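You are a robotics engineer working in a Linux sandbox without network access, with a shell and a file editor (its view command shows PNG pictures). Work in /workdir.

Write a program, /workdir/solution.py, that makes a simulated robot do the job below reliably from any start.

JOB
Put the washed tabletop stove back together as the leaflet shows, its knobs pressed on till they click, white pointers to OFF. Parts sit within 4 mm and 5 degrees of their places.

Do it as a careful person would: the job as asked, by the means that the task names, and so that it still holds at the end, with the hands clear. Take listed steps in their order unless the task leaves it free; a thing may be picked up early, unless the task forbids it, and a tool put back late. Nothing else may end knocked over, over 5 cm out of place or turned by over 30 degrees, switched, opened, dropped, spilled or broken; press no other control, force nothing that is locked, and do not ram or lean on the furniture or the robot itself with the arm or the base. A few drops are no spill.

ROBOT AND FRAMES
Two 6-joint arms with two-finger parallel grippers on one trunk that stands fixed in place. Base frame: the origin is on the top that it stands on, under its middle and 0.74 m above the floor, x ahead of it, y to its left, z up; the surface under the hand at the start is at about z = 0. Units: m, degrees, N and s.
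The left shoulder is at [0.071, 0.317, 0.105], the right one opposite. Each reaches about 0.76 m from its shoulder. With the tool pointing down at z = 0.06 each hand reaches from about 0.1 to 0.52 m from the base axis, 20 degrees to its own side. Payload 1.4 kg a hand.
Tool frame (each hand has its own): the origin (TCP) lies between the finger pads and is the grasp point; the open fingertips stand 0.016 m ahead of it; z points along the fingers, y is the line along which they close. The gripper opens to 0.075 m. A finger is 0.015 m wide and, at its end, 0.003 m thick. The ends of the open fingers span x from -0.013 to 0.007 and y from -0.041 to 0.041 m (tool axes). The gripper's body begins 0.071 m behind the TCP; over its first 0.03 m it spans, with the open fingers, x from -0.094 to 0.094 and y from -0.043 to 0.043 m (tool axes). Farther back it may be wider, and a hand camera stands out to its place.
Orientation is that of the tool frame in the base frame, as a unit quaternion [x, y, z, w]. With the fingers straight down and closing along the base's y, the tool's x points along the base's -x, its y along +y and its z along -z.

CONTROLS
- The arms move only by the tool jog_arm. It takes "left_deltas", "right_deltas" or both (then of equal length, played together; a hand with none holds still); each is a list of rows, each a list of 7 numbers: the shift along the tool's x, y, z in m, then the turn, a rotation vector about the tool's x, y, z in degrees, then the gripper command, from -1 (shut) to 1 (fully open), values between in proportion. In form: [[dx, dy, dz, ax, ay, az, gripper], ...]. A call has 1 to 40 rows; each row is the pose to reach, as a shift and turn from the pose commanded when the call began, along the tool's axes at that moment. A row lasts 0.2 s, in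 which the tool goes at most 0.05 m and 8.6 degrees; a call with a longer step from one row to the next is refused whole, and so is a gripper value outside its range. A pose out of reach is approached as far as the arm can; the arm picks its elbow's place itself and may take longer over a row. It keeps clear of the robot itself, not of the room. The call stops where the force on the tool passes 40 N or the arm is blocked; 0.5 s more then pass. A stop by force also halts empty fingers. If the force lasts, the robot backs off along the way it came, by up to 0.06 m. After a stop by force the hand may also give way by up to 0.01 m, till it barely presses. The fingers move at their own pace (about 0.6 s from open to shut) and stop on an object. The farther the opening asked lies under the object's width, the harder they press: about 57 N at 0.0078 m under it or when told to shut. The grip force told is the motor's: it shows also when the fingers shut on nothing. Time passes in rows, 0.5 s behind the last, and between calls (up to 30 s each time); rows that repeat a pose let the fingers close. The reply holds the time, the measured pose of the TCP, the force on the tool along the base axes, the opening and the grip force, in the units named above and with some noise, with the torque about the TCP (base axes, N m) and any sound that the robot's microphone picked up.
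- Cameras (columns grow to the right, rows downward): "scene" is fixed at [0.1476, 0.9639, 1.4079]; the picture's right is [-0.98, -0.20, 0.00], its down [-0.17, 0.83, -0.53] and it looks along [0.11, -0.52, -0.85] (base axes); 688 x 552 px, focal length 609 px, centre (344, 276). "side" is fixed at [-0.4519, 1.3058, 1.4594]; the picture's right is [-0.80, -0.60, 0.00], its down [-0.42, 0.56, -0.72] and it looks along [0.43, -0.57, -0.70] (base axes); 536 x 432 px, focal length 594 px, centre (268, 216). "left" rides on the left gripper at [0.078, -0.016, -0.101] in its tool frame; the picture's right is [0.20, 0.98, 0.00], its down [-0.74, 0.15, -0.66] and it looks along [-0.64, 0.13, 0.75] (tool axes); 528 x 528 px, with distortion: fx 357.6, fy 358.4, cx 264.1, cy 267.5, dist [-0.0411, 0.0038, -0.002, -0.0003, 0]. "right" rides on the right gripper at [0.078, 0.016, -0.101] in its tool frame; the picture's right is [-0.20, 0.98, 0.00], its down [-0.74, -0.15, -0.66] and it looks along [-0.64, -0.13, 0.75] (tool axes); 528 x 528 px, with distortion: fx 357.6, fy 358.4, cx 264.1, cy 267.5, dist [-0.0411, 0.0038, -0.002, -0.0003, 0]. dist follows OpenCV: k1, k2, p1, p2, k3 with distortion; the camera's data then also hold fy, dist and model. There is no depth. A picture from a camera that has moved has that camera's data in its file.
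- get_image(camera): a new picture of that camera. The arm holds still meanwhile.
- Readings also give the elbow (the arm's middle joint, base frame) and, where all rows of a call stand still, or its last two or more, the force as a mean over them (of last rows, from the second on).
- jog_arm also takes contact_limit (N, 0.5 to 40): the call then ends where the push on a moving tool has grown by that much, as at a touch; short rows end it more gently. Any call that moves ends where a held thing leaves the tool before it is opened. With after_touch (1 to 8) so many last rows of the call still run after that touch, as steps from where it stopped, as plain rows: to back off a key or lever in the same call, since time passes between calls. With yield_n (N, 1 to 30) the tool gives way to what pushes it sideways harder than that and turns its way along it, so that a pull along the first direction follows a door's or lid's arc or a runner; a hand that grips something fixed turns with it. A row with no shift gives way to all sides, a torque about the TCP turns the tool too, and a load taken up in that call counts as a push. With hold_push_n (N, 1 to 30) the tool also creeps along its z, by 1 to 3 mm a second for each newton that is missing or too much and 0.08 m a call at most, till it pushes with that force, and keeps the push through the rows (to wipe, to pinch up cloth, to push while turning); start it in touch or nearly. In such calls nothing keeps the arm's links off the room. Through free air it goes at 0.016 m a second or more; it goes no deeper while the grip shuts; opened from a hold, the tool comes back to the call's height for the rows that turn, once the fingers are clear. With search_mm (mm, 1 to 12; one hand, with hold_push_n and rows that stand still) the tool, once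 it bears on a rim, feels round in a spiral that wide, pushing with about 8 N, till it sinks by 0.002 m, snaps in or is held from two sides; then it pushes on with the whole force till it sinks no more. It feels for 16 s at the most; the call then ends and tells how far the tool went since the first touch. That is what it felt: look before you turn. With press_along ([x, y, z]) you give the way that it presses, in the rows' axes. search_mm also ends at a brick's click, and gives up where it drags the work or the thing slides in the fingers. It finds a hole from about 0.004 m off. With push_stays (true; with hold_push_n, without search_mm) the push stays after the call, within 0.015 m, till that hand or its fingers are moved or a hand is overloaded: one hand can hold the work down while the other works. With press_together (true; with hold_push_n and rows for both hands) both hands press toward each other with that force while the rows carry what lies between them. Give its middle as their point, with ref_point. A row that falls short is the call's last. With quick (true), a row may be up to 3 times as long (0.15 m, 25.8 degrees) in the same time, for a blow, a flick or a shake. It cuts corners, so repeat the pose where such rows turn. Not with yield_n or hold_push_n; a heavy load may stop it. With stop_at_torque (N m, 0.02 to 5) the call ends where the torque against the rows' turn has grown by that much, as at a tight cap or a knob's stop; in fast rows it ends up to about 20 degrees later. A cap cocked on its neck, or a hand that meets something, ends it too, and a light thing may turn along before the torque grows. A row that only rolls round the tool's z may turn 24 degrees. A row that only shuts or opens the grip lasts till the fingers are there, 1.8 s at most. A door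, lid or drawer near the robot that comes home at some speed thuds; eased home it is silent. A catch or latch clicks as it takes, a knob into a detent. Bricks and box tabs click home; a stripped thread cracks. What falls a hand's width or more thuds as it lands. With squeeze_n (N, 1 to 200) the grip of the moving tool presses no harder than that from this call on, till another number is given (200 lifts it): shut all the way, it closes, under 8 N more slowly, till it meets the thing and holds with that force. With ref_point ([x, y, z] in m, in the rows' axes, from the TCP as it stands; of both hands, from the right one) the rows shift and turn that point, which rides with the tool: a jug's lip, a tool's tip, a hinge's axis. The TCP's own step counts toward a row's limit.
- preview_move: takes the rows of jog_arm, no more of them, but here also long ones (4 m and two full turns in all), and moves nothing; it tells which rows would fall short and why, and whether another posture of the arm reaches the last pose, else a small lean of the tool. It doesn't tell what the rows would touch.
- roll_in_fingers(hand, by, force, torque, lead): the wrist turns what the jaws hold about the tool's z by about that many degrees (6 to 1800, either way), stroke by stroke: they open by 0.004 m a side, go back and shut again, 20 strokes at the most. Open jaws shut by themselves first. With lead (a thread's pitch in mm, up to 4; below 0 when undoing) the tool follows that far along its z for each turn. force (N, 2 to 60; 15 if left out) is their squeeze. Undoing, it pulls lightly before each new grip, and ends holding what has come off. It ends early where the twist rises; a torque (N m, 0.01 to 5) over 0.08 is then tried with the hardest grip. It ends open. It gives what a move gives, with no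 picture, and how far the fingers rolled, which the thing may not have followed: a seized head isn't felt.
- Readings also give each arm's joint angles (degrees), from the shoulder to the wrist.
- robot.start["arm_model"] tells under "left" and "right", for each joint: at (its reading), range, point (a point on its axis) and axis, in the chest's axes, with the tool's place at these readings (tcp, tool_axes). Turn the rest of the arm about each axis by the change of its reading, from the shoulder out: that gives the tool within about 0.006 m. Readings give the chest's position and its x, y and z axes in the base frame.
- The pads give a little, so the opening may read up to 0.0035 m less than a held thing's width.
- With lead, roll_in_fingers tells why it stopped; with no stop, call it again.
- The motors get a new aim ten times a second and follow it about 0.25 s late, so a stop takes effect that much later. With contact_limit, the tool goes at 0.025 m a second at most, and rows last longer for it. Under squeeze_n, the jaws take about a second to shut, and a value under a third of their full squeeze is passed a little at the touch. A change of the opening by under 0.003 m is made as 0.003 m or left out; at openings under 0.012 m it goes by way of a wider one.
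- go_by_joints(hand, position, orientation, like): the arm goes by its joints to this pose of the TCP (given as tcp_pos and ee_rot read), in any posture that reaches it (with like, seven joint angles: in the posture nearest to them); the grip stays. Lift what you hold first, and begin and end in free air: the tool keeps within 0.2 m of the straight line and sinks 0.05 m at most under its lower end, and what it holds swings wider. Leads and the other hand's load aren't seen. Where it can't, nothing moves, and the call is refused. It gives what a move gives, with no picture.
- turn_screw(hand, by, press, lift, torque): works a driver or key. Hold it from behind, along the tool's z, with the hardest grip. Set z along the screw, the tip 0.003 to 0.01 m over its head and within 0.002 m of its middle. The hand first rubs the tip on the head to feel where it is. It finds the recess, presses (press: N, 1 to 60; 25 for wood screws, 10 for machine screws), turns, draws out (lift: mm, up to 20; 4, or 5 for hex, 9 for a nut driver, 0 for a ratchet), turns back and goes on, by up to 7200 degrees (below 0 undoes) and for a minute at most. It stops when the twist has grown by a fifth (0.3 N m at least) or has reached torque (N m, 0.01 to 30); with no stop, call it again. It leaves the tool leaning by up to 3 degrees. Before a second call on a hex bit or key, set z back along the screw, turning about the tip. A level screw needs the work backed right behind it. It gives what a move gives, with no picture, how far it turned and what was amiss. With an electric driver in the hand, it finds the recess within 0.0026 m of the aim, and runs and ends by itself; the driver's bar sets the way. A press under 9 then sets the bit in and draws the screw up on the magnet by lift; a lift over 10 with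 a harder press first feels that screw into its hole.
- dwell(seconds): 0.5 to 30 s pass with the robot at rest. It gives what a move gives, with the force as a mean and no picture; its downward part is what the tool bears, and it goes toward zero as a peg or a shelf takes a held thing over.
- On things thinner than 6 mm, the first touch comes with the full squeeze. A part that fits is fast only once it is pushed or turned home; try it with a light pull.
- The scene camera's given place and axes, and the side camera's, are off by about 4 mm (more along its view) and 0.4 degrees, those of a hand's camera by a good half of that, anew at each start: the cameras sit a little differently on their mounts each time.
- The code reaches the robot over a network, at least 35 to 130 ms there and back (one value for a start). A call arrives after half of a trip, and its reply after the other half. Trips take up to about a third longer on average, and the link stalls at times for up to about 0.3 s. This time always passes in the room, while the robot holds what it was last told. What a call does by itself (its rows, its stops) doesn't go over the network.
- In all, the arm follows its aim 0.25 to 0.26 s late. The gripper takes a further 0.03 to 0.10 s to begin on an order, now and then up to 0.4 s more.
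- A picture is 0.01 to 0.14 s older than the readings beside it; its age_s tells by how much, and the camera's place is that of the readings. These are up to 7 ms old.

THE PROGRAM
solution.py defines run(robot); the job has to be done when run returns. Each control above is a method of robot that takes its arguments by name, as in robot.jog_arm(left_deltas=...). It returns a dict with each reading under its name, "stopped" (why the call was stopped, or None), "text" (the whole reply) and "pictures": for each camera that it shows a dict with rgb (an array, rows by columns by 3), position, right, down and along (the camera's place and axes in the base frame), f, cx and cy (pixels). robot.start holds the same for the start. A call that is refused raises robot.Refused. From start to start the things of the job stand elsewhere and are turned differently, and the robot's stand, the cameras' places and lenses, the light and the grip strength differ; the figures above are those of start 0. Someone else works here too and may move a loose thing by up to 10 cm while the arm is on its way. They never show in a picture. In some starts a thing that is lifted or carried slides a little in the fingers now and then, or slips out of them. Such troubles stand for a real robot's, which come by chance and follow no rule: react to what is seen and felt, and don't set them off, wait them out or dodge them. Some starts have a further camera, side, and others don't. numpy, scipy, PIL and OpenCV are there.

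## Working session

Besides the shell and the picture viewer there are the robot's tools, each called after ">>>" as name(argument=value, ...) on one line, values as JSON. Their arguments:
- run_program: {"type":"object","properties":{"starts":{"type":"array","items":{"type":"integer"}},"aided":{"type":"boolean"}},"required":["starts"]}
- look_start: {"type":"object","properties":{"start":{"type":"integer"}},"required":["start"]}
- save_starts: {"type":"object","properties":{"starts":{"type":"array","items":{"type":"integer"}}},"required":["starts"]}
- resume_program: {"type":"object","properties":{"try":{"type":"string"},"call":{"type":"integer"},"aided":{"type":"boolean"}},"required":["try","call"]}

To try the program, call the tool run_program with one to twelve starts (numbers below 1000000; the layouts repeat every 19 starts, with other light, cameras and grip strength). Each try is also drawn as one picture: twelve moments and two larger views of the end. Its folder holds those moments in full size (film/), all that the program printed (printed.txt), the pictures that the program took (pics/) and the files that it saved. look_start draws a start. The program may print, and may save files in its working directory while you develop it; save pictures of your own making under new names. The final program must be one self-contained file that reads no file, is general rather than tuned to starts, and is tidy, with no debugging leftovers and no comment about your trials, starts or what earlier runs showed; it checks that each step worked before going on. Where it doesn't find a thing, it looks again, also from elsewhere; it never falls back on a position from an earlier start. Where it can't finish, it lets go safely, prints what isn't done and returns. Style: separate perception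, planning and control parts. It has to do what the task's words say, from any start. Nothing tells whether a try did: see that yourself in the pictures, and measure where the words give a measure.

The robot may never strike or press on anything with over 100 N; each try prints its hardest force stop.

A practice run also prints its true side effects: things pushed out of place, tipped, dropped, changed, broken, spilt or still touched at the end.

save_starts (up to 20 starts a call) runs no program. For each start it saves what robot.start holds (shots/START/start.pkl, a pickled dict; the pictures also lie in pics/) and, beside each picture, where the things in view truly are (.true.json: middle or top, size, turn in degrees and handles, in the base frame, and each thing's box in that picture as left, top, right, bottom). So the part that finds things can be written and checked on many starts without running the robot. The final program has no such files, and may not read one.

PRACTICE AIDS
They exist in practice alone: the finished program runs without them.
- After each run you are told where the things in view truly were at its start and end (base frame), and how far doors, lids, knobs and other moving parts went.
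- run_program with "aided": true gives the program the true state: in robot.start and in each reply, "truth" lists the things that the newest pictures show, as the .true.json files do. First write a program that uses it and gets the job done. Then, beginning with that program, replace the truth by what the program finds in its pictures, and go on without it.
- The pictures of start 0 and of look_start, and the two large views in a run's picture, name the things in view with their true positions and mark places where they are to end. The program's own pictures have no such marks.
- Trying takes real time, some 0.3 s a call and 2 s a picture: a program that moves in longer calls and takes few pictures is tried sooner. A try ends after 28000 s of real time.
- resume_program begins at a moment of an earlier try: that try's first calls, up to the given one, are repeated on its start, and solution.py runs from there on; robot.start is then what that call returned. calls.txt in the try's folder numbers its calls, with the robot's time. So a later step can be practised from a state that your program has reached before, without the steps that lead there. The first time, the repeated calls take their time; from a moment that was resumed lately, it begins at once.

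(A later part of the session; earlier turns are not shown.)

```bash
cd /workdir; cat src/i_job.py
```

```text
@dataclasses.dataclass
class Load:
    """A part in a hand."""
    thing: Thing
    hold: np.ndarray        # its pose in the tool frame
    width: float
    origin: np.ndarray      # where it was taken from


class Handler:
    """Picks parts up and sets them down with one arm, checking each move by sight and feel."""

    def __init__(self, shop, arm):
        self.shop, self.arm = shop, arm

    def rise(self, kind):
        self.shop.lift(self.arm, hover_height(kind))

    def let_go(self, kind, width):
        self.arm.grip(open_for(width))
        self.rise(kind)

    def hover_over(self, thing, plan):
        """Go over a part and fit the planned grip to a picture from there; returns how far that moved it."""
        shop, arm, kind = self.shop, self.arm, thing.kind
        hover = shop.postures(arm, shift(z=hover_height(kind, plan.snug)) @ plan.tool)
        if own_gap(arm.side, hover[None], FULL_OPENING) > 0.002:
            arm.open_wide()
        else:
            arm.grip(open_for(plan.width, plan.snug))
        shop.move(arm, hover)
        seen = self.see_under(shop.picture(arm), thing)
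        print("   under", round(seen.score, 2), show(inv(thing.frame) @ seen.frame))
        if seen.score < 0.45:
            thing.doubtful = True
            raise Setback("the %s isn't under the hand" % kind.name)
        frame, moved = settled(seen, thing.frame), norm(seen.middle - thing.middle)
        plan.tool, thing.frame = frame @ inv(thing.frame) @ plan.tool, frame
        return moved

    def see_under(self, view, thing):
        seen = track(view, thing.kind, thing.frame, [0.005] * 3 + [0.04] * 3, self.shop.bodies(thing), 12)
        seen.score -= 0.15 * (not has_hue(view, thing.kind, seen.frame))
        return seen

    def pick(self, thing, plan):
        shop, arm, kind = self.shop, self.arm, thing.kind
        tip = apply(inv(thing.frame) @ plan.tool, finger_points(plan.width, 1))[:, 2].min()
        heights, gate = descent(hover_height(kind, plan.snug), kind.height - tip + 0.005, 0)
        arm.grip(open_for(plan.width, plan.snug))
        rows = arm.rehearse(shop.line(arm, plan.tool, heights), gate, 0.0015)
        thing.doubtful = True
        shop.handled.add(kind)
        trouble = arm.run(np.vstack([rows, rows[-1]]))
        short = (inv(plan.tool) @ shop.tool(arm))[:3, 3]
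        print("   reach", short * 1e3)
        if trouble or norm(short) > 0.006:
            self.rise(kind)
            raise Setback("the fingers didn't get down to the %s" % kind.name)
        arm.shut(plan.width)
        print("   width", arm.width)
        if not arm.holds(plan.width):
            self.let_go(kind, plan.width)
            raise Setback("the fingers missed the %s" % kind.name)
        hold = centred(inv(shop.tool(arm)) @ thing.frame, plan.hold)
        return Load(thing, hold, plan.width, thing.frame)

    def nudge(self, thing, tool, way):
        """Push a part along the table with the shut fingers."""
        shop, arm, hover = self.shop, self.arm, hover_height(thing.kind)
        arm.grip(0)
        shop.tried.append(tool)
        shop.move(arm, shop.postures(arm, shift(z=hover) @ tool))
        heights, gate = descent(hover, thing.kind.height, 0)
        rows = arm.rehearse(shop.line(arm, tool, heights), gate, 0.003)
        thing.frame, thing.doubtful = shift(*0.7 * way) @ thing.frame, True
        with going_on():
            arm.must(arm.run(rows))
            arm.creep(shop.postures(arm, pose(pos=np.outer(np.linspace(0, 1, 8), way)) @ tool), 3)
            print("   nudged", (shop.tool(arm) - shift(*way) @ tool)[:3, 3] * 1e3)
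        self.rise(thing.kind)

    def feel_hold(self, load):
        if not self.arm.holds(load.width):
            raise Setback("the %s has slipped" % load.thing.kind.name)

    def see_hold(self, load):
        """Take a picture, and measure in it how the part lies in the fingers."""
        self.feel_hold(load)
        view, tool, thing = self.shop.picture(self.arm), self.shop.tool(self.arm), load.thing
        seen = track_held(view, thing.kind, tool, load.hold)
        print("   hold", round(seen.score, 2), show(inv(tool @ load.hold) @ seen.frame))
        if seen.score < 0.4:
            raise Setback("the %s can't be made out in the hand" % thing.kind.name)
        thing.frame, load.hold = seen.frame, inv(tool) @ seen.frame
        return view

    def carry(self, load, targets, costs=0.0):
        """Take the load over that one of the targets which suits the hand best, and return it."""
        shop, arm, kind = self.shop, self.arm, load.thing.kind
        floor = apply(targets[0], outline(kind))[:, 2].min() - 0.003
        costs = costs + tool_costs(shop.space(arm, load.thing, alone=True), targets @ inv(load.hold),
                                   open_for(load.width), hover_height(kind), floor, caution=0)
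        if not np.isfinite(costs.min()):
            raise Setback("the %s can't be set down as it is held" % kind.name)
        target = targets[costs.argmin()]
        hover = shop.postures(arm, shift(z=hover_height(kind)) @ target @ inv(load.hold))
        shop.move(arm, hover, apply(load.hold, outline(kind)), load.thing)
        return target

    def lower(self, load, target, lead):
        """Bring the load straight down until it rests."""
        heights, gate = descent(hover_height(load.thing.kind), lead + 0.005, -0.003)
        rows = self.arm.rehearse(self.shop.line(self.arm, target @ inv(load.hold), heights), gate, 0.0006)
        self.arm.must(self.arm.run(np.vstack([rows, rows[-1]])))

    def height_over(self, load, target):
        print("   down", show(inv(target) @ self.shop.tool(self.arm) @ load.hold))
        return (self.shop.tool(self.arm) @ load.hold - target)[2, 3]

    def put(self, load, place, guided):
        """Bring the load to a seat, over what guides it there, or to a free place; returns its pose at rest."""
        return self.insert(load, place) if guided else self.set_down(load, place)

    def set_down(self, load, place, look=True):
        target = self.carry(load, *tipped(load.thing.kind, place, load.hold))
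        if look:
            self.see_hold(load)
        self.lower(load, target, 0.002)
        self.let_go(load.thing.kind, load.width)
        return upright(target, place[2, 3])

    def insert(self, load, seat):
        """Bring the load home on a seat and let go; returns the seat as the hand's camera has it."""
        kind = load.thing.kind
        for attempt in range(4):
            for _ in range(2):
                target, hold = self.carry(load, alike(kind, seat)), load.hold
                view = self.see_hold(load)
                if norm(to_vector(inv(hold) @ load.hold)[3:]) < 5 * DEG:    # else it has turned in the fingers
                    break
            target = self.sighted(view, kind, target)
            if self.slip_on(load, target, attempt):
                self.let_go(kind, load.width)
                return target
            self.rise(kind)
        raise Setback("the %s doesn't go home" % kind.name)

    def sighted(self, view, kind, seat):
        """A seat's pose as a view has the stove, and what the part goes onto there."""
        shop = self.shop
        drifted = sight_stove(view, shop.stove, shop.DRIFT, shop.covers())[0] @ inv(shop.stove) @ seat
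        seen = sight_seat(view, kind, drifted, shop.bodies()) if kind.guide else None
        print("   seat", (drifted - seat)[:3, 3] * 1e3, None if seen is None else (seen - seat)[:3, 3] * 1e3)
        return drifted if seen is None else seen

    def slip_on(self, load, target, attempt):
        """Lower a round part over its guide, feeling for it if it catches; knobs are pressed till they click."""
        arm, kind = self.arm, load.thing.kind
        arm.clicked = False
        self.lower(load, target, kind.lead)
        down = -self.shop.tool(arm)[2, :3]
        if self.height_over(load, target) > kind.lead / 2:
            arm.feel_round(down, 0.003 + 0.001 * attempt)
        if self.height_over(load, target) > kind.lead / 2:
            return False
        for force in (22, 30) if kind is KNOB else ():
            if not arm.clicked:
                arm.press(down, force)
        return arm.clicked or kind is not KNOB

    def ways_out(self, load, stops):
        """How a load may be put down after a setback: at a stop, back where it was, or where it is."""
        return ([functools.partial(self.put, load, *stop) for stop in stops[:1]]
                + [functools.partial(self.set_down, load, load.origin, look) for look in (True, False)]
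                + [functools.partial(self.touch_down, load)])

    def unload(self, load, stops):
        """Get the hand empty after a setback."""
        arm, thing = self.arm, load.thing
        for way in self.ways_out(load, stops):
            if arm.holds(load.width, 0.02):
                with going_on():
                    self.rise(thing.kind)
                    thing.frame = way()
                    return
        thing.frame = self.shop.beneath(self.shop.tool(arm) @ load.hold)
        self.let_go(thing.kind, load.width)

    def touch_down(self, load):
        """Lower the load where it is until it meets something, and let go."""
        shop, arm = self.shop, self.arm
        frame = shop.tool(arm) @ load.hold
        drop = apply(frame, outline(load.thing.kind))[:, 2].min() - shop.beneath(frame)[2, 3]
        arm.run(shop.line(arm, shop.tool(arm), np.linspace(0, -drop, 12)), contact_limit=10)
        frame = shop.tool(arm) @ load.hold
        self.let_go(load.thing.kind, load.width)
        return frame


class GuardHandler(Handler):
    """Handles the wind guard. It is too long for the holding hand's camera, so the other hand watches."""

    def see_under(self, view, thing):
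        line = [swings(end, 0.012, 0) for end in (GUARD.radius, -GUARD.radius)]
        return sight_guard([view], TRIM, thing.frame, 2 * line, self.shop.bodies(thing))

    def pick(self, thing, plan):
        load = super().pick(thing, plan)
        self.arm.burden = apply(load.hold, UP * GUARD.height / 2)
        return load

    def let_go(self, kind, width):
        self.arm.burden = None
        super().let_go(kind, width)

    def see_hold(self, load):
        self.feel_hold(load)
        load.thing.frame = self.shop.tool(self.arm) @ load.hold

    def ways_out(self, load, stops):
        return [functools.partial(self.touch_down, load)]

    def insert(self, load, seat):
        for attempt in range(12):
            with going_on():
                load.hold = load.hold @ inv(self.carry(load, alike(GUARD, seat))) @ seat
                self.thread(load, seat, 0.21 + 0.03 * (attempt % 3))
                self.let_go(GUARD, load.width)
                return seat
            self.feel_hold(load)
            self.rise(GUARD)
        raise Setback("the wind guard doesn't go home")

    def thread(self, load, seat, distance):
        """Work the guard into its clips, the end at the other hand first; that hand watches from a distance."""
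        arm, marks = self.arm, self.watch(load, seat, distance)
        leads = np.array([arm.command - arm.q] * 2)
        arm.stroke(arm.q, self.postures(load, seat, [np.r_[marks[:3], 44, 46]])[0], leads[0])
        self.brush(load, seat, FIRST_END, leads)
        marks = self.watch(load, seat, distance)
        if abs(marks[0]) > 3.5 or marks[3] > 22:
            raise Setback("the guard's first end missed its clip")
        self.brush(load, seat, SECOND_END, leads)
        marks = self.watch(load, seat, distance)
        if abs(marks[:2]).max() > 5 or marks[3:].max() > 14:
            raise Setback("the guard's second end missed its clip")

    def brush(self, load, seat, plan, leads):
        """Zigzag one end down onto its clip, and brush to and fro with a light push until it drops into the slot.

        The leads, one for each side, are corrected by what each stroke misses.
        """
        arm, centre, k, before = self.arm, np.array(plan.start, float), 3 + plan.end, self.arm.q
        for side in [0, 1] * 16:
            aim = centre + np.multiply(plan.swing, 1 - 2 * side)
            q = self.postures(load, seat, [aim])[0]
            arm.stroke(before, q, leads[side])
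            before, marks = q, guard_marks(seat, -arm.side, self.shop.tool(arm) @ load.hold)
            print("   brush", aim, marks, arm.reply[arm.name + "_wrist_torque"])
            if marks[k] < 17:
                break
            reached = np.where(plan.free if marks[k] > 29 else [1, 1, 0, 0, 0], marks, aim)
            leads[side] += 0.6 * (q - self.postures(load, seat, [reached])[0])
            centre[k] = max(centre[k] - 1.5, marks[k] - 5)
        else:
            raise Setback("the guard doesn't drop into its clip")
        for q in self.postures(load, seat, plan.home):
            arm.stroke(before, q, leads.mean(0))

    def postures(self, load, seat, marks):
        """Postures that take the guard through marks; it leans a little if the arm can't reach the clips otherwise."""
        frames = guard_poses(seat, -self.arm.side, np.vstack([MARKS_SPAN, marks]))
        for lean in np.array([0, -1.5, -3, -4.5]) * DEG:
            path, room = self.shop.model(self.arm).joints(frames @ pose(rot_y(lean)) @ inv(load.hold))
            if room[:2].min() > 0 and np.isfinite(path).all():
                return path[2:]
        raise Setback("the clips are out of the %s arm's reach" % self.arm.name)

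    def watch(self, load, seat, distance):
        """Measure with both hands' cameras how the guard is held; returns its marks."""
        shop, arm, thing, first = self.shop, self.arm, load.thing, -self.arm.side
        self.see_hold(load)
        views = shop.look_twice(shop.other(arm), apply(shop.stove, CLIP_VIEW * [1, first, 1]), distance, alone=False)
        views.append(shop.picture(arm, shop.DRIFT))
        seen = guard_in_hand(views, thing.frame, inv(load.hold)[1, 3], first * GUARD.radius, shop.bodies(thing))
        print("   both", round(seen.score, 2), show(inv(thing.frame) @ seen.frame), guard_marks(seat, first, seen.frame))
        if seen.score < 0.42:
            raise Setback("the wind guard can't be made out in the hand")
        thing.frame, load.hold = seen.frame, inv(shop.tool(arm)) @ seen.frame
        return guard_marks(seat, first, seen.frame)


class Assembly:
    """Puts the parts on the stove, step by step as the leaflet shows."""
    ROUNDS = 5      # times that the work is taken up, with a look over the stove after each
    PATIENCE = 5    # transfers that may be begun for one seat in a round
    AWKWARD = 14    # a part whose transfer costs more is first pushed to a better place

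    def __init__(self, robot):
        self.shop = Workshop(robot)
        self.spots, self.holders = [], []
        self.misses = collections.Counter()     # how often a part of a kind didn't rest on its seat

    def prepare(self):
        """Find the stove and calibrate the arms on it, then look for the leaflet and the parts."""
        shop = self.shop
        for camera in 2 * [name for name in shop.samples if name not in SIDE]:
            with going_on():
                shop.calibrate_both()
                break
            with going_on():
                shop.park_both()
            shop.calibration = shop.uncalibrated(shop.robot.get_image(camera=camera)["pictures"][camera])
        else:
            raise Setback("the stove wasn't found")
        with going_on():
            shop.survey(KINDS, 8)
        self.spots = board_spots(shop.things)
        self.holders = [dataclasses.replace(thing) for thing in self.loose(GUARD)]

    def build(self, steps=STEPS):
        for _ in range(self.ROUNDS):
            with going_on():
                for kinds in steps:
                    for kind, seat in self.far_to_near(kinds):
                        self.fill(kind, seat)
            with going_on():
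                self.inspect()
            if not self.open_seats(sum(steps, [])):
                return

    def inspect(self):
        """Look over the parts that aren't hidden; one that isn't on its seat counts as loose again."""
        print("   inspect")
        seated, views = [thing for thing in self.shop.things if thing.seat is not None], []
        for thing in sorted(seated, key=lambda thing: thing.middle[1]):
            burner = [other for other in seated if norm(other.middle - thing.middle) < 0.04]
            hidden = thing.kind in [BOWL] + RINGS and any(0.004 < (other.frame - thing.frame)[2, 3] for other in burner)
            if not hidden and not self.shop.rests(thing, views, self.slack(thing.kind, 3)):
                thing.seat, thing.doubtful = None, True

    def finish(self):
        """Take the hands clear, and tell what is left undone."""
        for _ in range(2):
            with going_on():
                self.shop.park_both()
        missing = [kind.name for kind, _ in self.open_seats(KINDS)]
        print("Not put on: %s." % ", ".join(missing) if missing else "The stove is back together.")

    def slack(self, kind, checks=0):
        """How far off its seat a part may seem to be.

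        Only the supports have enough play to miss their places, so they are held to less. That eases with
        each miss and each check passed, in case it is the camera that errs.
        """
        return min(0.0022 + 0.0004 * (self.misses[kind] + checks), 0.0045) if kind is SUPPORT else 0.0045

    def open_seats(self, kinds):
        taken = [(thing.kind, thing.seat) for thing in self.shop.things]
        return [(kind, k) for kind in kinds for k in range(len(kind.seats)) if (kind, k) not in taken]

    def loose(self, kind):
        return [thing for thing in self.shop.things if thing.kind is kind and thing.seat is None]

    def far_to_near(self, kinds):
        """The open seats, farthest from where the parts lie first, so that the nearer ones can serve as stops."""
        supply = np.mean([thing.middle for kind in kinds for thing in self.loose(kind)] or [np.zeros(3)], 0)
        return sorted(self.open_seats(kinds), key=lambda seat: -norm(
            (self.shop.stove @ seat[0].seats[seat[1]])[:3, 3] - supply))

    def stops(self, thing, seat):
        """Where a part may be set down on its way, and whether it goes over a guide there."""
        shop, kind = self.shop, thing.kind
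        if kind is GUARD:
            return []
        if kind.is_wide:
            places = [shop.stove @ kind.seats[k] for _, k in self.open_seats([kind]) if k != seat]
        else:
            places = [shop.stove @ pose(rot_z(yaw * DEG), (-0.066, y * BURNER_PITCH, 0))
                      for y in (-0.5, 0.5) for yaw in range(0, 360, 45 if kind is KNOB else 360)]
        others = [other for other in shop.things if other.seat is None and other is not thing]
        stops = [(place, kind.is_wide) for place in places
                 if not any(overlap(other, Thing(kind, place)) for other in others)]
        spots = free_spots(self.spots, kind, others + self.holders + [thing])
        return stops + [(place, False) for place in spots]

    def plan(self, thing, seat, arms=tuple(SIDE)):
        spaces = {name: self.shop.space(arm, thing, alone=True) for name, arm in self.shop.arms.items()}
        return plan_transfer(spaces, thing, self.shop.stove @ thing.kind.seats[seat], self.stops(thing, seat), arms)

    def fill(self, kind, seat):
        """Get a part onto a seat, looking again and starting over after each setback."""
        for _ in range(self.PATIENCE):
            things = self.candidates(kind)
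            with going_on():
                self.transfer(*self.choose(things, seat), seat)
            if (kind, seat) not in self.open_seats([kind]):
                return
        raise Setback("no %s could be put on" % kind.name)

    def candidates(self, kind):
        """The parts of a kind that may be moved next, looked for if need be; what lies on the stove goes first."""
        shop = self.shop
        for thing in self.loose(kind):
            if thing.doubtful and thing in shop.things:
                with going_on():
                    shop.locate(thing, shop.nearest_arm(thing.middle))
        if shop.lacking([kind]):
            with going_on():
                shop.search(kind)
        if not self.loose(kind):
            raise Setback("no %s can be found" % kind.name)
        return [thing for thing in self.loose(kind) if shop.on_stove(thing.middle)] or self.loose(kind)

    def choose(self, things, seat):
        """The part that is easiest to move, and the hand for it; what lies on other parts goes first."""
        shop = self.shop
        options = [(plan.cost - 200 * thing.middle[2], shop.arms[plan.arm], thing) if plan
                   else (np.inf, shop.nearest_arm(thing.middle), thing)
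                   for thing in things for plan in [self.plan(thing, seat)]]
        _, arm, thing = min(options, key=lambda option: option[0])
        return thing, (GuardHandler if thing.kind is GUARD else Handler)(shop, arm)

    def line_up(self, hand, thing, seat):
        """Hover over a part until a picture from there confirms the grip that is planned.

        A part that lies awkwardly is pushed to a better place instead; then there is no plan yet.
        """
        shop = self.shop
        for _ in range(4):
            plan = self.plan(thing, seat, [hand.arm.name])
            cost = plan.cost if plan else np.inf
            may_topple = thing.kind is GUARD or (thing.kind is KNOB and tilt_of(thing.frame) > 10 * DEG)
            if cost > self.AWKWARD and not may_topple and not shop.on_stove(thing.middle):
                push = plan_nudge(shop.space(hand.arm, thing, alone=True), thing, cost + 3)
                print("   nudge", cost, push and push[1] * 1e3)
                if push:
                    hand.nudge(thing, *push)
                    return None
            if plan is None:
                thing.doubtful = True
                raise Setback("the %s can't be gripped" % thing.kind.name)
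            shop.tried.append(plan.tool)
            if hand.hover_over(thing, plan) < 0.008:
                return plan
        raise Setback("the %s doesn't hold still in the pictures" % thing.kind.name)

    def transfer(self, thing, hand, seat):
        """Move a part one leg of its way to a seat."""
        shop, kind = self.shop, thing.kind
        if not shop.on_stove(thing.middle):
            thing = shop.locate(thing, hand.arm)
        if thing is None:
            raise Setback("the %s isn't where it was" % kind.name)
        plan = self.line_up(hand, thing, seat)
        if plan is None:
            return
        print(" >", kind.name, seat, plan.arm, "final" if plan.final else "stop", "cost %.1f" % plan.cost, "lean %.0f" % (np.arccos(min(1, -plan.tool[2, 2])) / DEG), "snug" * plan.snug)
        load = hand.pick(thing, plan)
        shop.tried.pop()
        try:
            hand.rise(kind)
            hand.see_hold(load)
            thing.frame = hand.put(load, plan.target, plan.guided)
        except Setback as setback:
            print("Setback:", setback)
            shop.tried.append(shop.tool(hand.arm))
            hand.unload(load, self.stops(thing, seat))
            return
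        hand.arm.open_wide()
        views = [] if kind is GUARD else [shop.picture(hand.arm)]
        if not shop.rests(thing, views, self.slack(kind) if plan.final else 0.008):
            self.misses[kind] += plan.final
            raise Setback("the %s doesn't rest as it should" % kind.name)
        thing.doubtful = False
        if plan.final:
            thing.frame, thing.seat = shop.stove @ kind.seats[seat], seat


def run(robot):
    job = Assembly(robot)
    with going_on():
        job.prepare()
        job.build()
    job.finish()
```

```bash
cd /workdir; cat src/h_task.py
```

```text
# ======================================================================
# Task
# ======================================================================
class Workshop:
    """The robot together with what it knows of the table: moving about, and looking."""
    DRIFT = 0.0012      # how far a calibrated camera may be from where it is believed to be

    def __init__(self, robot):
        self.robot = robot
        self.arms = {name: Arm(robot, name) for name in SIDE}
        self.samples = robot.start["pictures"]
        self.mounts = {name: inv(read_pose(robot.start, name)) @ camera_pose(self.samples[name]) for name in SIDE}
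        self.calibration = self.uncalibrated(self.samples["scene"])
        self.leaflet = NEAREST_LEAFLET
        self.things = []
        self.parked = set()
        self.swept = {name: np.zeros((0, 6)) for name in SIDE}     # postures from which the table has been viewed
        self.handled = set()                                       # kinds that a hand has held
        self.hinted = []                                           # patches that have had a close look
        self.tried = []

    def uncalibrated(self, picture):
        """A calibration that knows only roughly where a fixed camera's picture has the stove."""
        arms = np.vstack([arm_points(arm.side, arm.q) for arm in self.arms.values()])
        return Calibration(self.mounts, guess_stove(View(picture, Lens(picture), camera_pose(picture)), arms))

    @property
    def stove(self):
        return self.calibration.stove

    @property
    def floor(self):
        """The height that hands keep above, for the sake of parts that haven't been found."""
        return 0.095 if self.lacking([GUARD]) else 0.06

    def model(self, arm):
        return self.calibration.arms[arm.name]

    def tool(self, arm):
        return self.model(arm).tool(arm.q)

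    def other(self, arm):
        return self.arms["left" if arm.name == "right" else "right"]

    def lens(self, arm):
        return Lens(self.samples[arm.name], self.model(arm).mount, arm.width)

    def bodies(self, without=None):
        return fixtures(self.stove, self.leaflet) + fittings(self.stove) + self.covers(without)

    def covers(self, without=None):
        return [(thing.kind.shape, thing.frame) for thing in self.things if thing is not without]

    def screens(self):
        """The bodies that may hide parts on the table."""
        return [(CASING, self.stove)] + [(thing.kind.shape, thing.frame) for thing in self.things
                                         if thing.kind is GUARD or self.on_stove(thing.middle)]

    def space(self, arm, without=None, alone=False):
        """The room that an arm has; if it is to be alone, with the other arm taken as parked."""
        other = self.other(arm)
        q = parking(self.space(other)) if alone and other.name not in self.parked else other.q
        return Space(self.model(arm), self.bodies(without), arm_points(other.side, q), self.floor, self.tried)

    def nearest_arm(self, point):
        return min(self.arms.values(), key=lambda arm: norm(point - arm_base(arm.side)))

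    def on_stove(self, point):
        return (abs(apply(inv(self.stove), point))[:2] < [PLATE_DEPTH / 2 + 0.005, PLATE_WIDTH / 2 + 0.005]).all()

    def beneath(self, frame):
        """Where a part would lie if it fell straight down."""
        return upright(frame, PLATE_HEIGHT if self.on_stove(frame[:3, 3]) else TABLE_LEVEL)

    # ------------------------------------------------------------------ moving
    def park(self, arm):
        if arm.name not in self.parked:
            self.drive(arm, parking(self.space(arm)))
            self.parked.add(arm.name)

    def park_both(self):
        for arm in sorted(self.arms.values(), key=lambda arm: abs(self.tool(arm)[1, 3])):
            self.park(arm)

    def move(self, arm, goal, load=None, without=None):
        """Take an arm through free air to a posture, the other arm out of its way first."""
        self.park(self.other(arm))
        self.drive(arm, goal, load, without)

    def drive(self, arm, goal, load=None, without=None):
        self.parked.discard(arm.name)
        if not arm.aim_known:
            arm.rezero()
        path = self.space(arm, without).route(arm.q, goal, arm.width, load)
        if path is None:
            raise Setback("no way was found for the %s arm" % arm.name)
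        arm.travel(path, 1.0 if load is None else 0.6)

    def postures(self, arm, tools):
        path, room = self.model(arm).joints(tools)
        if room.min() < -DEG:
            raise Setback("a move is out of the %s arm's reach" % arm.name)
        return path

    def line(self, arm, tool, heights):
        """Postures with the tool at these heights above a pose."""
        return self.postures(arm, pose(pos=np.outer(heights, UP)) @ tool)

    def lift(self, arm, height):
        """Raise the hand straight up by a height, or as far as the arm can."""
        path, room = self.model(arm).joints(pose(pos=np.outer(np.linspace(0, height, 8)[1:], UP)) @ self.tool(arm))
        gap = own_gap(arm.side, np.vstack([arm.q, path]), arm.width)
        path = path[np.minimum.accumulate((room > -DEG) & (gap[1:] > min(gap[0], 0) - 0.002))]
        if len(path):
            arm.follow(np.vstack([arm.q, path]))

    # ------------------------------------------------------------------ looking
    def picture(self, arm, doubt=None, fewest=np.inf):
        """A view from the hand's camera.

        With a doubt, its pose is set right by the stove in it; if that shows at least the fewest
        words, the calibration learns from it.
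        """
        picture = self.robot.get_image(camera=arm.name)["pictures"][arm.name]
        read_camera = camera_pose(picture)
        view = View(picture, self.lens(arm), self.model(arm).camera(arm.q, read_camera))
        if doubt:
            if arm.width > FULL_OPENING - 0.0005:
                self.calibration.add_fingertips(arm.name, view)
            seen, information, words = sight_stove(view, self.stove, doubt, self.covers())
            stove_in_camera = inv(view.frame) @ seen
            if words >= fewest:
                self.calibration.add(arm.name, arm.q, read_camera, stove_in_camera, information)
            view.frame = self.stove @ inv(stove_in_camera)
        return view

    def calibrate(self, arm, count=8):
        """Look at the stove's lettering from postures as unlike each other as can be.

        Returns the views that show it, their poses taken from the stove.
        """
        used, views = [], []
        while len(views) < count and len(used) < 2 * count:
            model, words = self.model(arm), apply(self.stove, [place for _, place in LETTERING])
            targets = apply(self.stove, [[STEM_X + 0.02, k * BURNER_PITCH / 2, 0] for k in range(-2, 3)])
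            q = np.vstack([viewpoints(model, target, [0.2, 0.25, 0.3]) for target in targets])
            seen = coverage(model, self.lens(arm), q, words, 25, 0.4).sum(1)
            weights = [1, 1, 1, 1, 1, 0.4]
            novelty = np.min([norm((q - old) * weights) for old in used], 0) if used else 0.2 * seen
            posture = first_clear(self.space(arm, alone=True), q,
                                  np.where(seen >= 5, -novelty - 0.03 * seen, np.inf), arm.width)
            if posture is None:
                break
            used.append(posture)
            self.move(arm, posture)
            doubt = 0.02 if len(views) < 2 else 0.008 if len(views) < 5 else 0.005
            view = self.picture(arm, doubt, 5 if len(views) < 2 else 4)
            if len(self.calibration.sightings[arm.name]) > len(views):
                view.frame = inv(self.stove) @ view.frame
                views.append(view)
        if len(views) < 3:
            raise Setback("the %s hand's camera doesn't find the stove" % arm.name)
        return views

    def calibrate_both(self):
        """Calibrate the arms, and find the leaflet in the same views."""
        for _ in range(2):
            self.park_both()
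            views = [view for arm in self.arms.values() for view in self.calibrate(arm)]
            if not misreading(views):
                self.leaflet = find_leaflet(views)
                print("   leaflet", show(self.leaflet))
                return
            print("   misread")
            self.calibration = Calibration(self.mounts, self.stove @ shift(y=misreading(views)))
        raise Setback("the stove's burners can't be told apart")

    def look_at(self, arm, target, distance=0.18, earlier=(), alone=True):
        """A steep view of a point from about a distance, and from elsewhere than the earlier views.

        If the arm isn't to be alone, the other one stays where it is.
        """
        model = self.model(arm)
        aimed, others = viewpoints(model, target, [0.18, 0.21, 0.24, 0.28, 0.33]), overviews(model)
        q = np.vstack([aimed, others[coverage(model, self.lens(arm), others, target[None], 40, 0.6)[:, 0]]])
        eyes = (model.tool(q) @ model.mount)[:, :3, 3]
        costs = (4 * abs(norm(target - eyes) - distance) + abs(np.arccos(unit(eyes - target)[:, 2]) - 0.45)
                 + 0.2 * abs(q[:, 5]) + (np.arange(len(q)) >= len(aimed))
                 + sum(np.clip(1 - norm(eyes - view.eye) / 0.1, 0, 1) for view in earlier))
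        posture = first_clear(self.space(arm, alone=alone), q, costs, FULL_OPENING, 0.015)
        if posture is None:
            raise Setback("the %s arm can't get a look at a place" % arm.name)
        arm.open_wide()
        (self.move if alone else self.drive)(arm, posture)
        return self.picture(arm, self.DRIFT if target[2] > PLATE_HEIGHT and self.on_stove(target) else None, 4)

    def look_twice(self, arm, target, distance, alone=True):
        """Two views of a point, from different sides."""
        first = self.look_at(arm, target, distance, alone=alone)
        return [first, self.look_at(arm, target, distance, [first], alone)]

    def table_points(self, arm):
        """Places beside the stove that the arm can reach."""
        x, y = (grid.ravel() for grid in np.meshgrid(np.arange(-0.27, 0.31, 0.03), np.arange(0.25, 0.68, 0.03)))
        points = np.c_[x + self.stove[0, 3], y * arm.side + self.stove[1, 3], 0 * x + BOARD_HEIGHT]
        reach = norm((points - arm_base(arm.side))[:, :2])
        return points[(reach > 0.07) & (reach < 0.69)]

    def sweep(self, arm, most):
        """Views over the table on an arm's side, of those places first that have been shown least."""
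        q = overviews(self.model(arm))
        shown = coverage(self.model(arm), self.lens(arm), np.vstack([q, self.swept[arm.name]]),
                         self.table_points(arm), 35, 0.45, self.screens())
        shown, worth = shown[:len(q)], 0.15 ** shown[len(q):].sum(0)
        for _ in range(most):
            gain = shown @ worth
            posture = first_clear(self.space(arm, alone=True), q, np.where(gain > 0, -gain, np.inf), arm.width)
            if posture is None:
                return
            chosen = norm(q - posture).argmin()
            worth[shown[chosen]] *= 0.15
            shown[chosen] = False
            self.swept[arm.name] = np.vstack([self.swept[arm.name], posture])
            self.move(arm, posture)
            yield self.picture(arm)

    # ------------------------------------------------------------------ keeping track of the parts
    def lacking(self, kinds):
        return [kind for kind in kinds if sum(thing.kind is kind for thing in self.things) < len(kind.seats)]

    def has_room(self, thing):
        """Whether a part could really be there, clear of stove, leaflet, walls and robot."""
        least = 0.4 * min(thing.kind.radius, 0.02)
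        return all(shape.distance(apply(inv(frame), [thing.middle]))[0] > (0 if shape is CASING else least)
                   for shape, frame in fixtures(self.stove, self.leaflet))

    def is_gone(self, view, thing):
        covers, ray = self.bodies(thing), thing.middle - view.eye
        if norm(ray) > 0.33 or -unit(ray)[2] < 0.6 or share_in_view(view, thing.kind, thing.frame, covers) < 0.85:
            return False
        again = track(view, thing.kind, thing.frame, [0.005] * 3 + [0.05] * 3, covers, 8)
        return again.score < 0.5 or not has_hue(view, thing.kind, again.frame)

    def take_stock(self, view):
        """Bring the list of the parts that lie beside the stove up to date with a view."""
        found = [thing for thing in find_parts(view, TABLE_LEVEL, self.screens()) if self.has_room(thing)]
        for old in list(self.things):
            lying = old.kind is not GUARD and not self.on_stove(old.middle)
            if lying and not any(overlap(old, new) for new in found) and self.is_gone(view, old):
                self.things.remove(old)
        for new in found:
            rivals = [old for old in self.things if old.seat is None and overlap(old, new)]
            if all(old.doubtful or merit(new) > merit(old) - 0.08 for old in rivals):
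                self.things = [old for old in self.things if old not in rivals] + [new]

    def spot(self, view, kind, last=None):
        """Look in a view for an unlisted part of a kind, lying anyhow; last is where it may have fallen."""
        others = [thing for thing in self.things if not thing.doubtful]
        covers = fixtures(self.stove, self.leaflet) + fittings(self.stove)
        covers += [(other.kind.shape, other.frame) for other in others]
        starts = [] if last is None else [last]
        for level in [TABLE_LEVEL] + [PLATE_HEIGHT + 0.008] * (kind in self.handled):
            places = np.vstack([seeds(view, kind.family, level, covers[:2]), rim_seeds(view, kind, level)])
            starts += [shift(*place) for place in places if self.on_stove(place) == (level > PLATE_HEIGHT)
                       and (last is None or norm(place - last[:3, 3]) < 0.14)]
        fits = [fit_fallen(view, kind, start, covers) for start in starts]
        fits = [thing for thing in fits if well_seen(view, thing, covers) and self.has_room(thing)
                and not any(mistakable(view, thing, other) for other in others)]
        if fits:
            self.things.append(max(fits, key=lambda thing: thing.score))

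    def survey(self, kinds, views_per_arm, closely=False):
        """Look over the table on both sides until parts of all the kinds are known; returns the views."""
        views = {name: [] for name in SIDE}
        for arm in sorted(self.arms.values(), key=lambda arm: arm.name in self.parked):
            for view in self.sweep(arm, views_per_arm) if self.lacking(kinds) else ():
                self.take_stock(view)
                views[arm.name].append(view)
                for kind in self.lacking(kinds) if closely else ():
                    self.spot(view, kind)
                if not self.lacking(kinds):
                    break
            if views[arm.name] and GUARD in self.lacking(kinds):
                guard = find_guard(views[arm.name], BOARD_HEIGHT)
                self.things += [] if guard is None else [Thing(GUARD, guard)]
        return sum(views.values(), [])

    def hints(self, views, kind):
        """Places within reach where views have a patch like a kind that nothing accounts for, the likeliest first."""
        places = np.reshape([place for view in views for place in seeds(view, kind.family, TABLE_LEVEL, self.screens())],
                            (-1, 3))
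        table = np.vstack([self.table_points(arm) for arm in self.arms.values()])
        for place in places[np.argsort(-(norm(places[:, None] - places) < 0.015).sum(1))]:
            thing = Thing(kind, shift(*place))
            if (norm(table - place).min() < 0.03 and self.has_room(thing)
                    and not any(overlap(thing, other) for other in self.things + self.hinted)):
                self.hinted.append(thing)
                yield place

    def search(self, kind):
        """Look for a missing part: over the table, closely at hints, on the stove if it may have fallen there,
        and over the table again for any edge that fits."""
        views = self.survey([kind], 6)
        if kind is GUARD or not self.lacking([kind]):
            return
        burners = [apply(self.stove, [0, y * BURNER_PITCH, 0.01]) for y in BURNERS.values() if kind in self.handled]
        for place in itertools.chain(itertools.islice(self.hints(views, kind), 4), burners):
            with going_on():
                view = self.look_at(self.nearest_arm(place), place, 0.26 if self.on_stove(place) else 0.2)
                self.take_stock(view)
                if self.lacking([kind]):
                    self.spot(view, kind)
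            if not self.lacking([kind]):
                return
        self.survey([kind], 6, closely=True)

    def locate(self, thing, arm):
        """Look closely where a part is believed to be, and round there; returns it as found, or None."""
        if thing.kind is GUARD:
            return self.locate_guard(thing)
        thing.doubtful, views, found = True, [], []
        kin = [other for other in self.things if other.kind is thing.kind and other is not thing]
        for distance in (0.16 + 1.1 * thing.kind.radius, 0.3):
            views.append(self.look_at(arm, thing.middle, distance, views))
            for examine in (self.take_stock, functools.partial(self.spot, kind=thing.kind, last=thing.frame)):
                if not found:
                    examine(views[-1])
                    found = [new for new in self.things if new.kind is thing.kind and new is not thing
                             and not any(norm(new.middle - other.middle) < new.kind.radius for other in kin)]
            if found:
                break
        if thing in self.things:
            self.things.remove(thing)
        return min(found, key=lambda new: norm(new.middle - thing.middle), default=None)

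    def see_guard(self, thing, distance=0.21):
        """The guard as two views of either end show it."""
        ends = sorted(apply(thing.frame, [[0, y, 0.05] for y in (-0.195, 0.195)]),
                      key=lambda end: self.nearest_arm(end).name in self.parked)
        views = [view for end in ends for view in self.look_twice(self.nearest_arm(end), end, distance)]
        sight = guard_on_stove if self.on_stove(thing.middle) else standing_guard
        seen = sight(views, thing.frame, self.bodies(thing))
        print("   guard", round(seen.score, 2), show(inv(thing.frame) @ seen.frame))
        return seen

    def locate_guard(self, thing):
        seen = self.see_guard(thing)
        self.things.remove(thing)
        if seen.score < 0.35:
            return None
        self.things.append(seen)
        return seen

    def rests(self, thing, views, slack):
        """Whether a part rests at its pose. The given views are tried first, and new ones are added to them."""
        kind, bodies, tries = thing.kind, self.bodies(thing), []
        if kind is GUARD:
            return self.guard_rests(thing, slack)
        waiting = [view for view in views if norm(view.eye - thing.middle) < 0.3 and view.shows(thing.middle, 0)]
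        for _ in range(len(waiting) + 2):
            if not waiting:
                waiting = [self.look_at(self.nearest_arm(thing.middle), thing.middle, 0.16 + kind.radius, tries)]
                views += waiting
            tries.append(waiting.pop())
            seen = track(tries[-1], kind, thing.frame, [0.003] * 3 + [0.1] * 3, bodies, 8)
            print("   rests", round(seen.score, 2), show(inv(thing.frame) @ seen.frame))
            if rests_at(seen, thing.frame, slack):
                return True
        return False

    def guard_rests(self, thing, slack):
        """Whether the guard stands at its pose; if it doesn't, it is listed where it is seen."""
        for distance in (0.21, 0.27):
            seen = self.see_guard(thing, distance)
            if rests_at(seen, thing.frame, slack):
                return True
        thing.frame = seen.frame
        return False
```

```bash
cd /workdir; awk '$1>=440' runs/031_start517/dev.txt | cut -c1-170 | head -150; echo; awk '$1>=612' runs/031_start515/dev.txt | cut -c1-170 | head -60
```

```text
444    under 0.8 [ 0.6 -0.2 -0.2 -0.1  0.2 -0.4]
444  > pot support 1 left final cost 0.8 lean 8 
452    reach [-0.5 -0.6  0.1]
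454    width 0.0058
456    hold 0.72 [ 0.3  0.4  0.5 -0.6  0.5 -0.1]
458    hold 0.72 [-0.5 -0.5  0.4 -0.3  0.3  0.2]
458    seat [-1.2 -1.3  0.2] None
467    down [-1.2  0.8  1.2  0.2 -0.  -0. ]
467    down [-1.2  0.8  1.2  0.2 -0.  -0. ]
471    rests 0.76 [-2.5  1.3 -0.3 -0.3  0.8 -0. ]
473    rests 0.75 [-3.8  1.8  0.  -0.2  0.4  0.2]
475    rests 0.75 [-2.8  2.1  0.2  0.3  0.3 -0.1]
475 Setback: the pot support doesn't rest as it should
548    under 0.69 [ 0.4  0.3 -0.2  0.3  0.   0.1]
548  > pot support 1 left final cost 1.8 lean 24 
552    reach [-1.5  0.3 -2.2]
554    width 0.0058
556    hold 0.72 [ 0.6 -0.1 -0.   0.5  0.7  0.3]
558    hold 0.76 [-3.4  3.3 -5.7  4.5  4.5 -0.1]
560    hold 0.74 [ 0.1 -0.  -0.3  0.1 -0.   0.2]
560    seat [-1.4 -0.8 -0.1] None
569    down [ 28.7 -26.4  41.5  -6.8  -7.6   0.3]
570    feel None None
571    down [ 25.3 -25.1  44.3   0.2   0.8  -0.3]
574    hold 0.75 [-3.7  4.6 -3.2  5.5  5.1 -0.1]
576    hold 0.77 [-0.4  0.   0.4  0.1  0.1  0.1]
576    seat [-0.4 -0.4  0. ] None
585    down [ 25.6 -22.4  41.3  -6.1  -7.   -0.1]
586    feel None None
587    down [ 15.9 -16.3  47.3  -1.2  -1.6   2.4]
590    hold 0.77 [-3.7  4.4 -4.6  5.4  5.2 -0.2]
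592    hold 0.78 [-0.3 -0.3  0.3  0.1  0.   0. ]
592    seat [-0.4  0.2 -0.7] None
601    down [ 24.1 -20.   41.   -5.8  -6.9   0.1]
602   STOP 602 stopped in row 6 (left hand): the arm was blocked; the commanded pose is now the measured one
602    feel stopped in row 6 (left hand): the arm was blocked; the commanded pose is now the measured one None
603    down [ 17.1 -15.4  47.9  -2.2  -2.6   2.6]
606    hold 0.77 [-2.9  3.1 -2.5  4.   4.   0. ]
608    hold 0.79 [-0.5 -0.2 -0.1  0.   0.   0. ]
608    seat [-0.4  0.2 -0.5] None
617   STOP 617 stopped in row 18 (left hand): the arm was blocked; the commanded pose is now the measured one
617 Setback: the left arm was held up: stopped in row 18 (left hand): the arm was blocked; the commanded pose is now the measured one
621    hold 0.73 [-4.4  4.3 -5.9  6.1  6.3 -0.3]
621 Setback: the pot support can't be set down as it is held
624   STOP 624 stopped in row 12 (left hand): the force on the tool passed its limit at 40 N (the readings are from after the stop); the commanded pose is now the measure
624 Setback: the left arm was held up: stopped in row 12 (left hand): the force on the tool passed its limit at 40 N (the readings are from after the stop); the commanded
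705    under 0.69 [ 0.6  2.  -0.   0.2  0.2  0.1]
705  > pot support 1 left final cost 1.8 lean 24 
713    reach [0.3 0.9 0.3]
715    width 0.0058
717    hold 0.7 [ 0.4 -0.2  0.4  0.5  0.5  0.1]
719    hold 0.75 [-0.3  0.4  0.3  0.   0.4  0.1]
719    seat [-0.7 -0.9  0. ] None
728    down [ 29.1 -24.2  13.7  -4.8  -6.    1.1]
729    feel None None
730    down [ 28.4 -25.8  14.3   0.9  -0.1   0.3]
733    hold 0.69 [-3.   5.1  3.9  5.4  4.2  0.3]
735    hold 0.74 [-1.5  0.6  0.7  0.2  0.5 -0.1]
735    seat [ 0.  -0.2 -0.3] None
744    down [ 28.8 -19.2  33.4  -6.   -6.3   2. ]
745    feel None None
746    down [ 25.1 -14.1  34.4  -1.4   4.5  -2.1]
747 Setback: the pot support can't be set down as it is held
748 Setback: the pot support can't be set down as it is held
751    hold 0.79 [-4.1  2.9  3.4  3.7  4.1 -0.1]
827    under 0.69 [1.1 1.8 0.2 0.1 0.3 0.2]
827  > pot support 1 left final cost 3.6 lean 24 
835    reach [ 0.5  1.  -0.1]
837    width 0.0058
839    hold 0.73 [ 0.2  0.3 -0.3  0.5  0.7  0.2]
841    hold 0.76 [-0.6  0.1  0.4 -0.   0.2 -0. ]
841    seat [-1.2 -1.2 -0.1] None
850   STOP 850 stopped in row 15 (left hand): the force on the tool passed its limit at 41 N (the readings are from after the stop); the commanded pose is now the measure
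850 Setback: the left arm was held up: stopped in row 15 (left hand): the force on the tool passed its limit at 41 N (the readings are from after the stop); the commanded
854    hold 0.78 [-1.6  2.6 -0.6  3.4  2.8  0. ]
854    seat [-0.1 -0.9  0.4] None
863    down [-0.3 -0.7  0.9 -0.1  0.1 -0. ]
863    down [-0.3 -0.7  0.9 -0.1  0.1 -0. ]
930 Setback: no pot support can be found
930    inspect
933    rests 0.73 [-1.3  0.8  0.  -0.3  0.2  0. ]
933    rests 0.78 [-1.4 -0.7  0.3 -0.1  0.3 -0. ]
933    rests 0.9 [-1.7  1.3  0.2  0.4  0.2 -0.1]
936    rests 0.79 [-2.7 -0.6  0.5 -0.2  0.5 -0.1]
979 Traceback (most recent call last):
  File "solution.py", line 1869, in run
    stopped = self.play(poses[k:k + 40], **options)
  File "solution.py", line 1850, in play
    self.read(self.robot.jog_arm(**{self.name + "_deltas": rows.tolist()}, **options))
              ~~~~~~~~~~~~~~~~~~^^^^^^^^^^^^^^^^^^^^^^^^^^^^^^^^^^^^^^^^^^^^^^^^^^^^^
  File "solution.py", line 2852, in call
    if _tm.process_time() > 1100: raise RuntimeError('dev cpu cap')
                                  ^^^^^^^^^^^^^^^^^^^^^^^^^^^^^^^^^
RuntimeError: dev cpu cap
979 cpu 1103 clock 3162.6

612 Setback: no pot support can be found
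612    inspect
615    rests 0.78 [-2.4 -0.6  0.5  0.1 -0.1  0.1]
615    rests 0.75 [-2.5  0.5  0.7  0.1  0.1  0.2]
615    rests 0.91 [-1.6  1.5  0.3  0.4  0.6 -0. ]
618    rests 0.66 [-0.8 -0.6 -0.2  0.1  0.3 -0. ]
676 Setback: no pot support can be found
676    inspect
679    rests 0.77 [-2.3 -0.6  0.6 -0.1  0.3  0. ]
679    rests 0.75 [-2.3  0.5  0.6  0.   0.1  0.1]
679    rests 0.91 [-1.2  1.3  0.2  0.3  0.3 -0.1]
682    rests 0.68 [-0.8 -0.7 -0.1 -0.   0.4 -0.1]
740 Setback: no pot support can be found
740    inspect
743    rests 0.78 [-2.5 -0.6  0.6  0.  -0.   0. ]
743    rests 0.76 [-2.6  0.5  0.8  0.2  0.1  0.1]
743    rests 0.9 [-1.5  1.5  0.2  0.2  0.4 -0.1]
746    rests 0.71 [-0.6 -0.7 -0.5 -0.1  0.4 -0. ]
796 Traceback (most recent call last):
  File "solution.py", line 1869, in run
    stopped = self.play(poses[k:k + 40], **options)
  File "solution.py", line 1850, in play
    self.read(self.robot.jog_arm(**{self.name + "_deltas": rows.tolist()}, **options))
              ~~~~~~~~~~~~~~~~~~^^^^^^^^^^^^^^^^^^^^^^^^^^^^^^^^^^^^^^^^^^^^^^^^^^^^^
  File "solution.py", line 2852, in call
    if _tm.process_time() > 1100: raise RuntimeError('dev cpu cap')
                                  ^^^^^^^^^^^^^^^^^^^^^^^^^^^^^^^^^
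RuntimeError: dev cpu cap
796 cpu 1100 clock 2872.9
```

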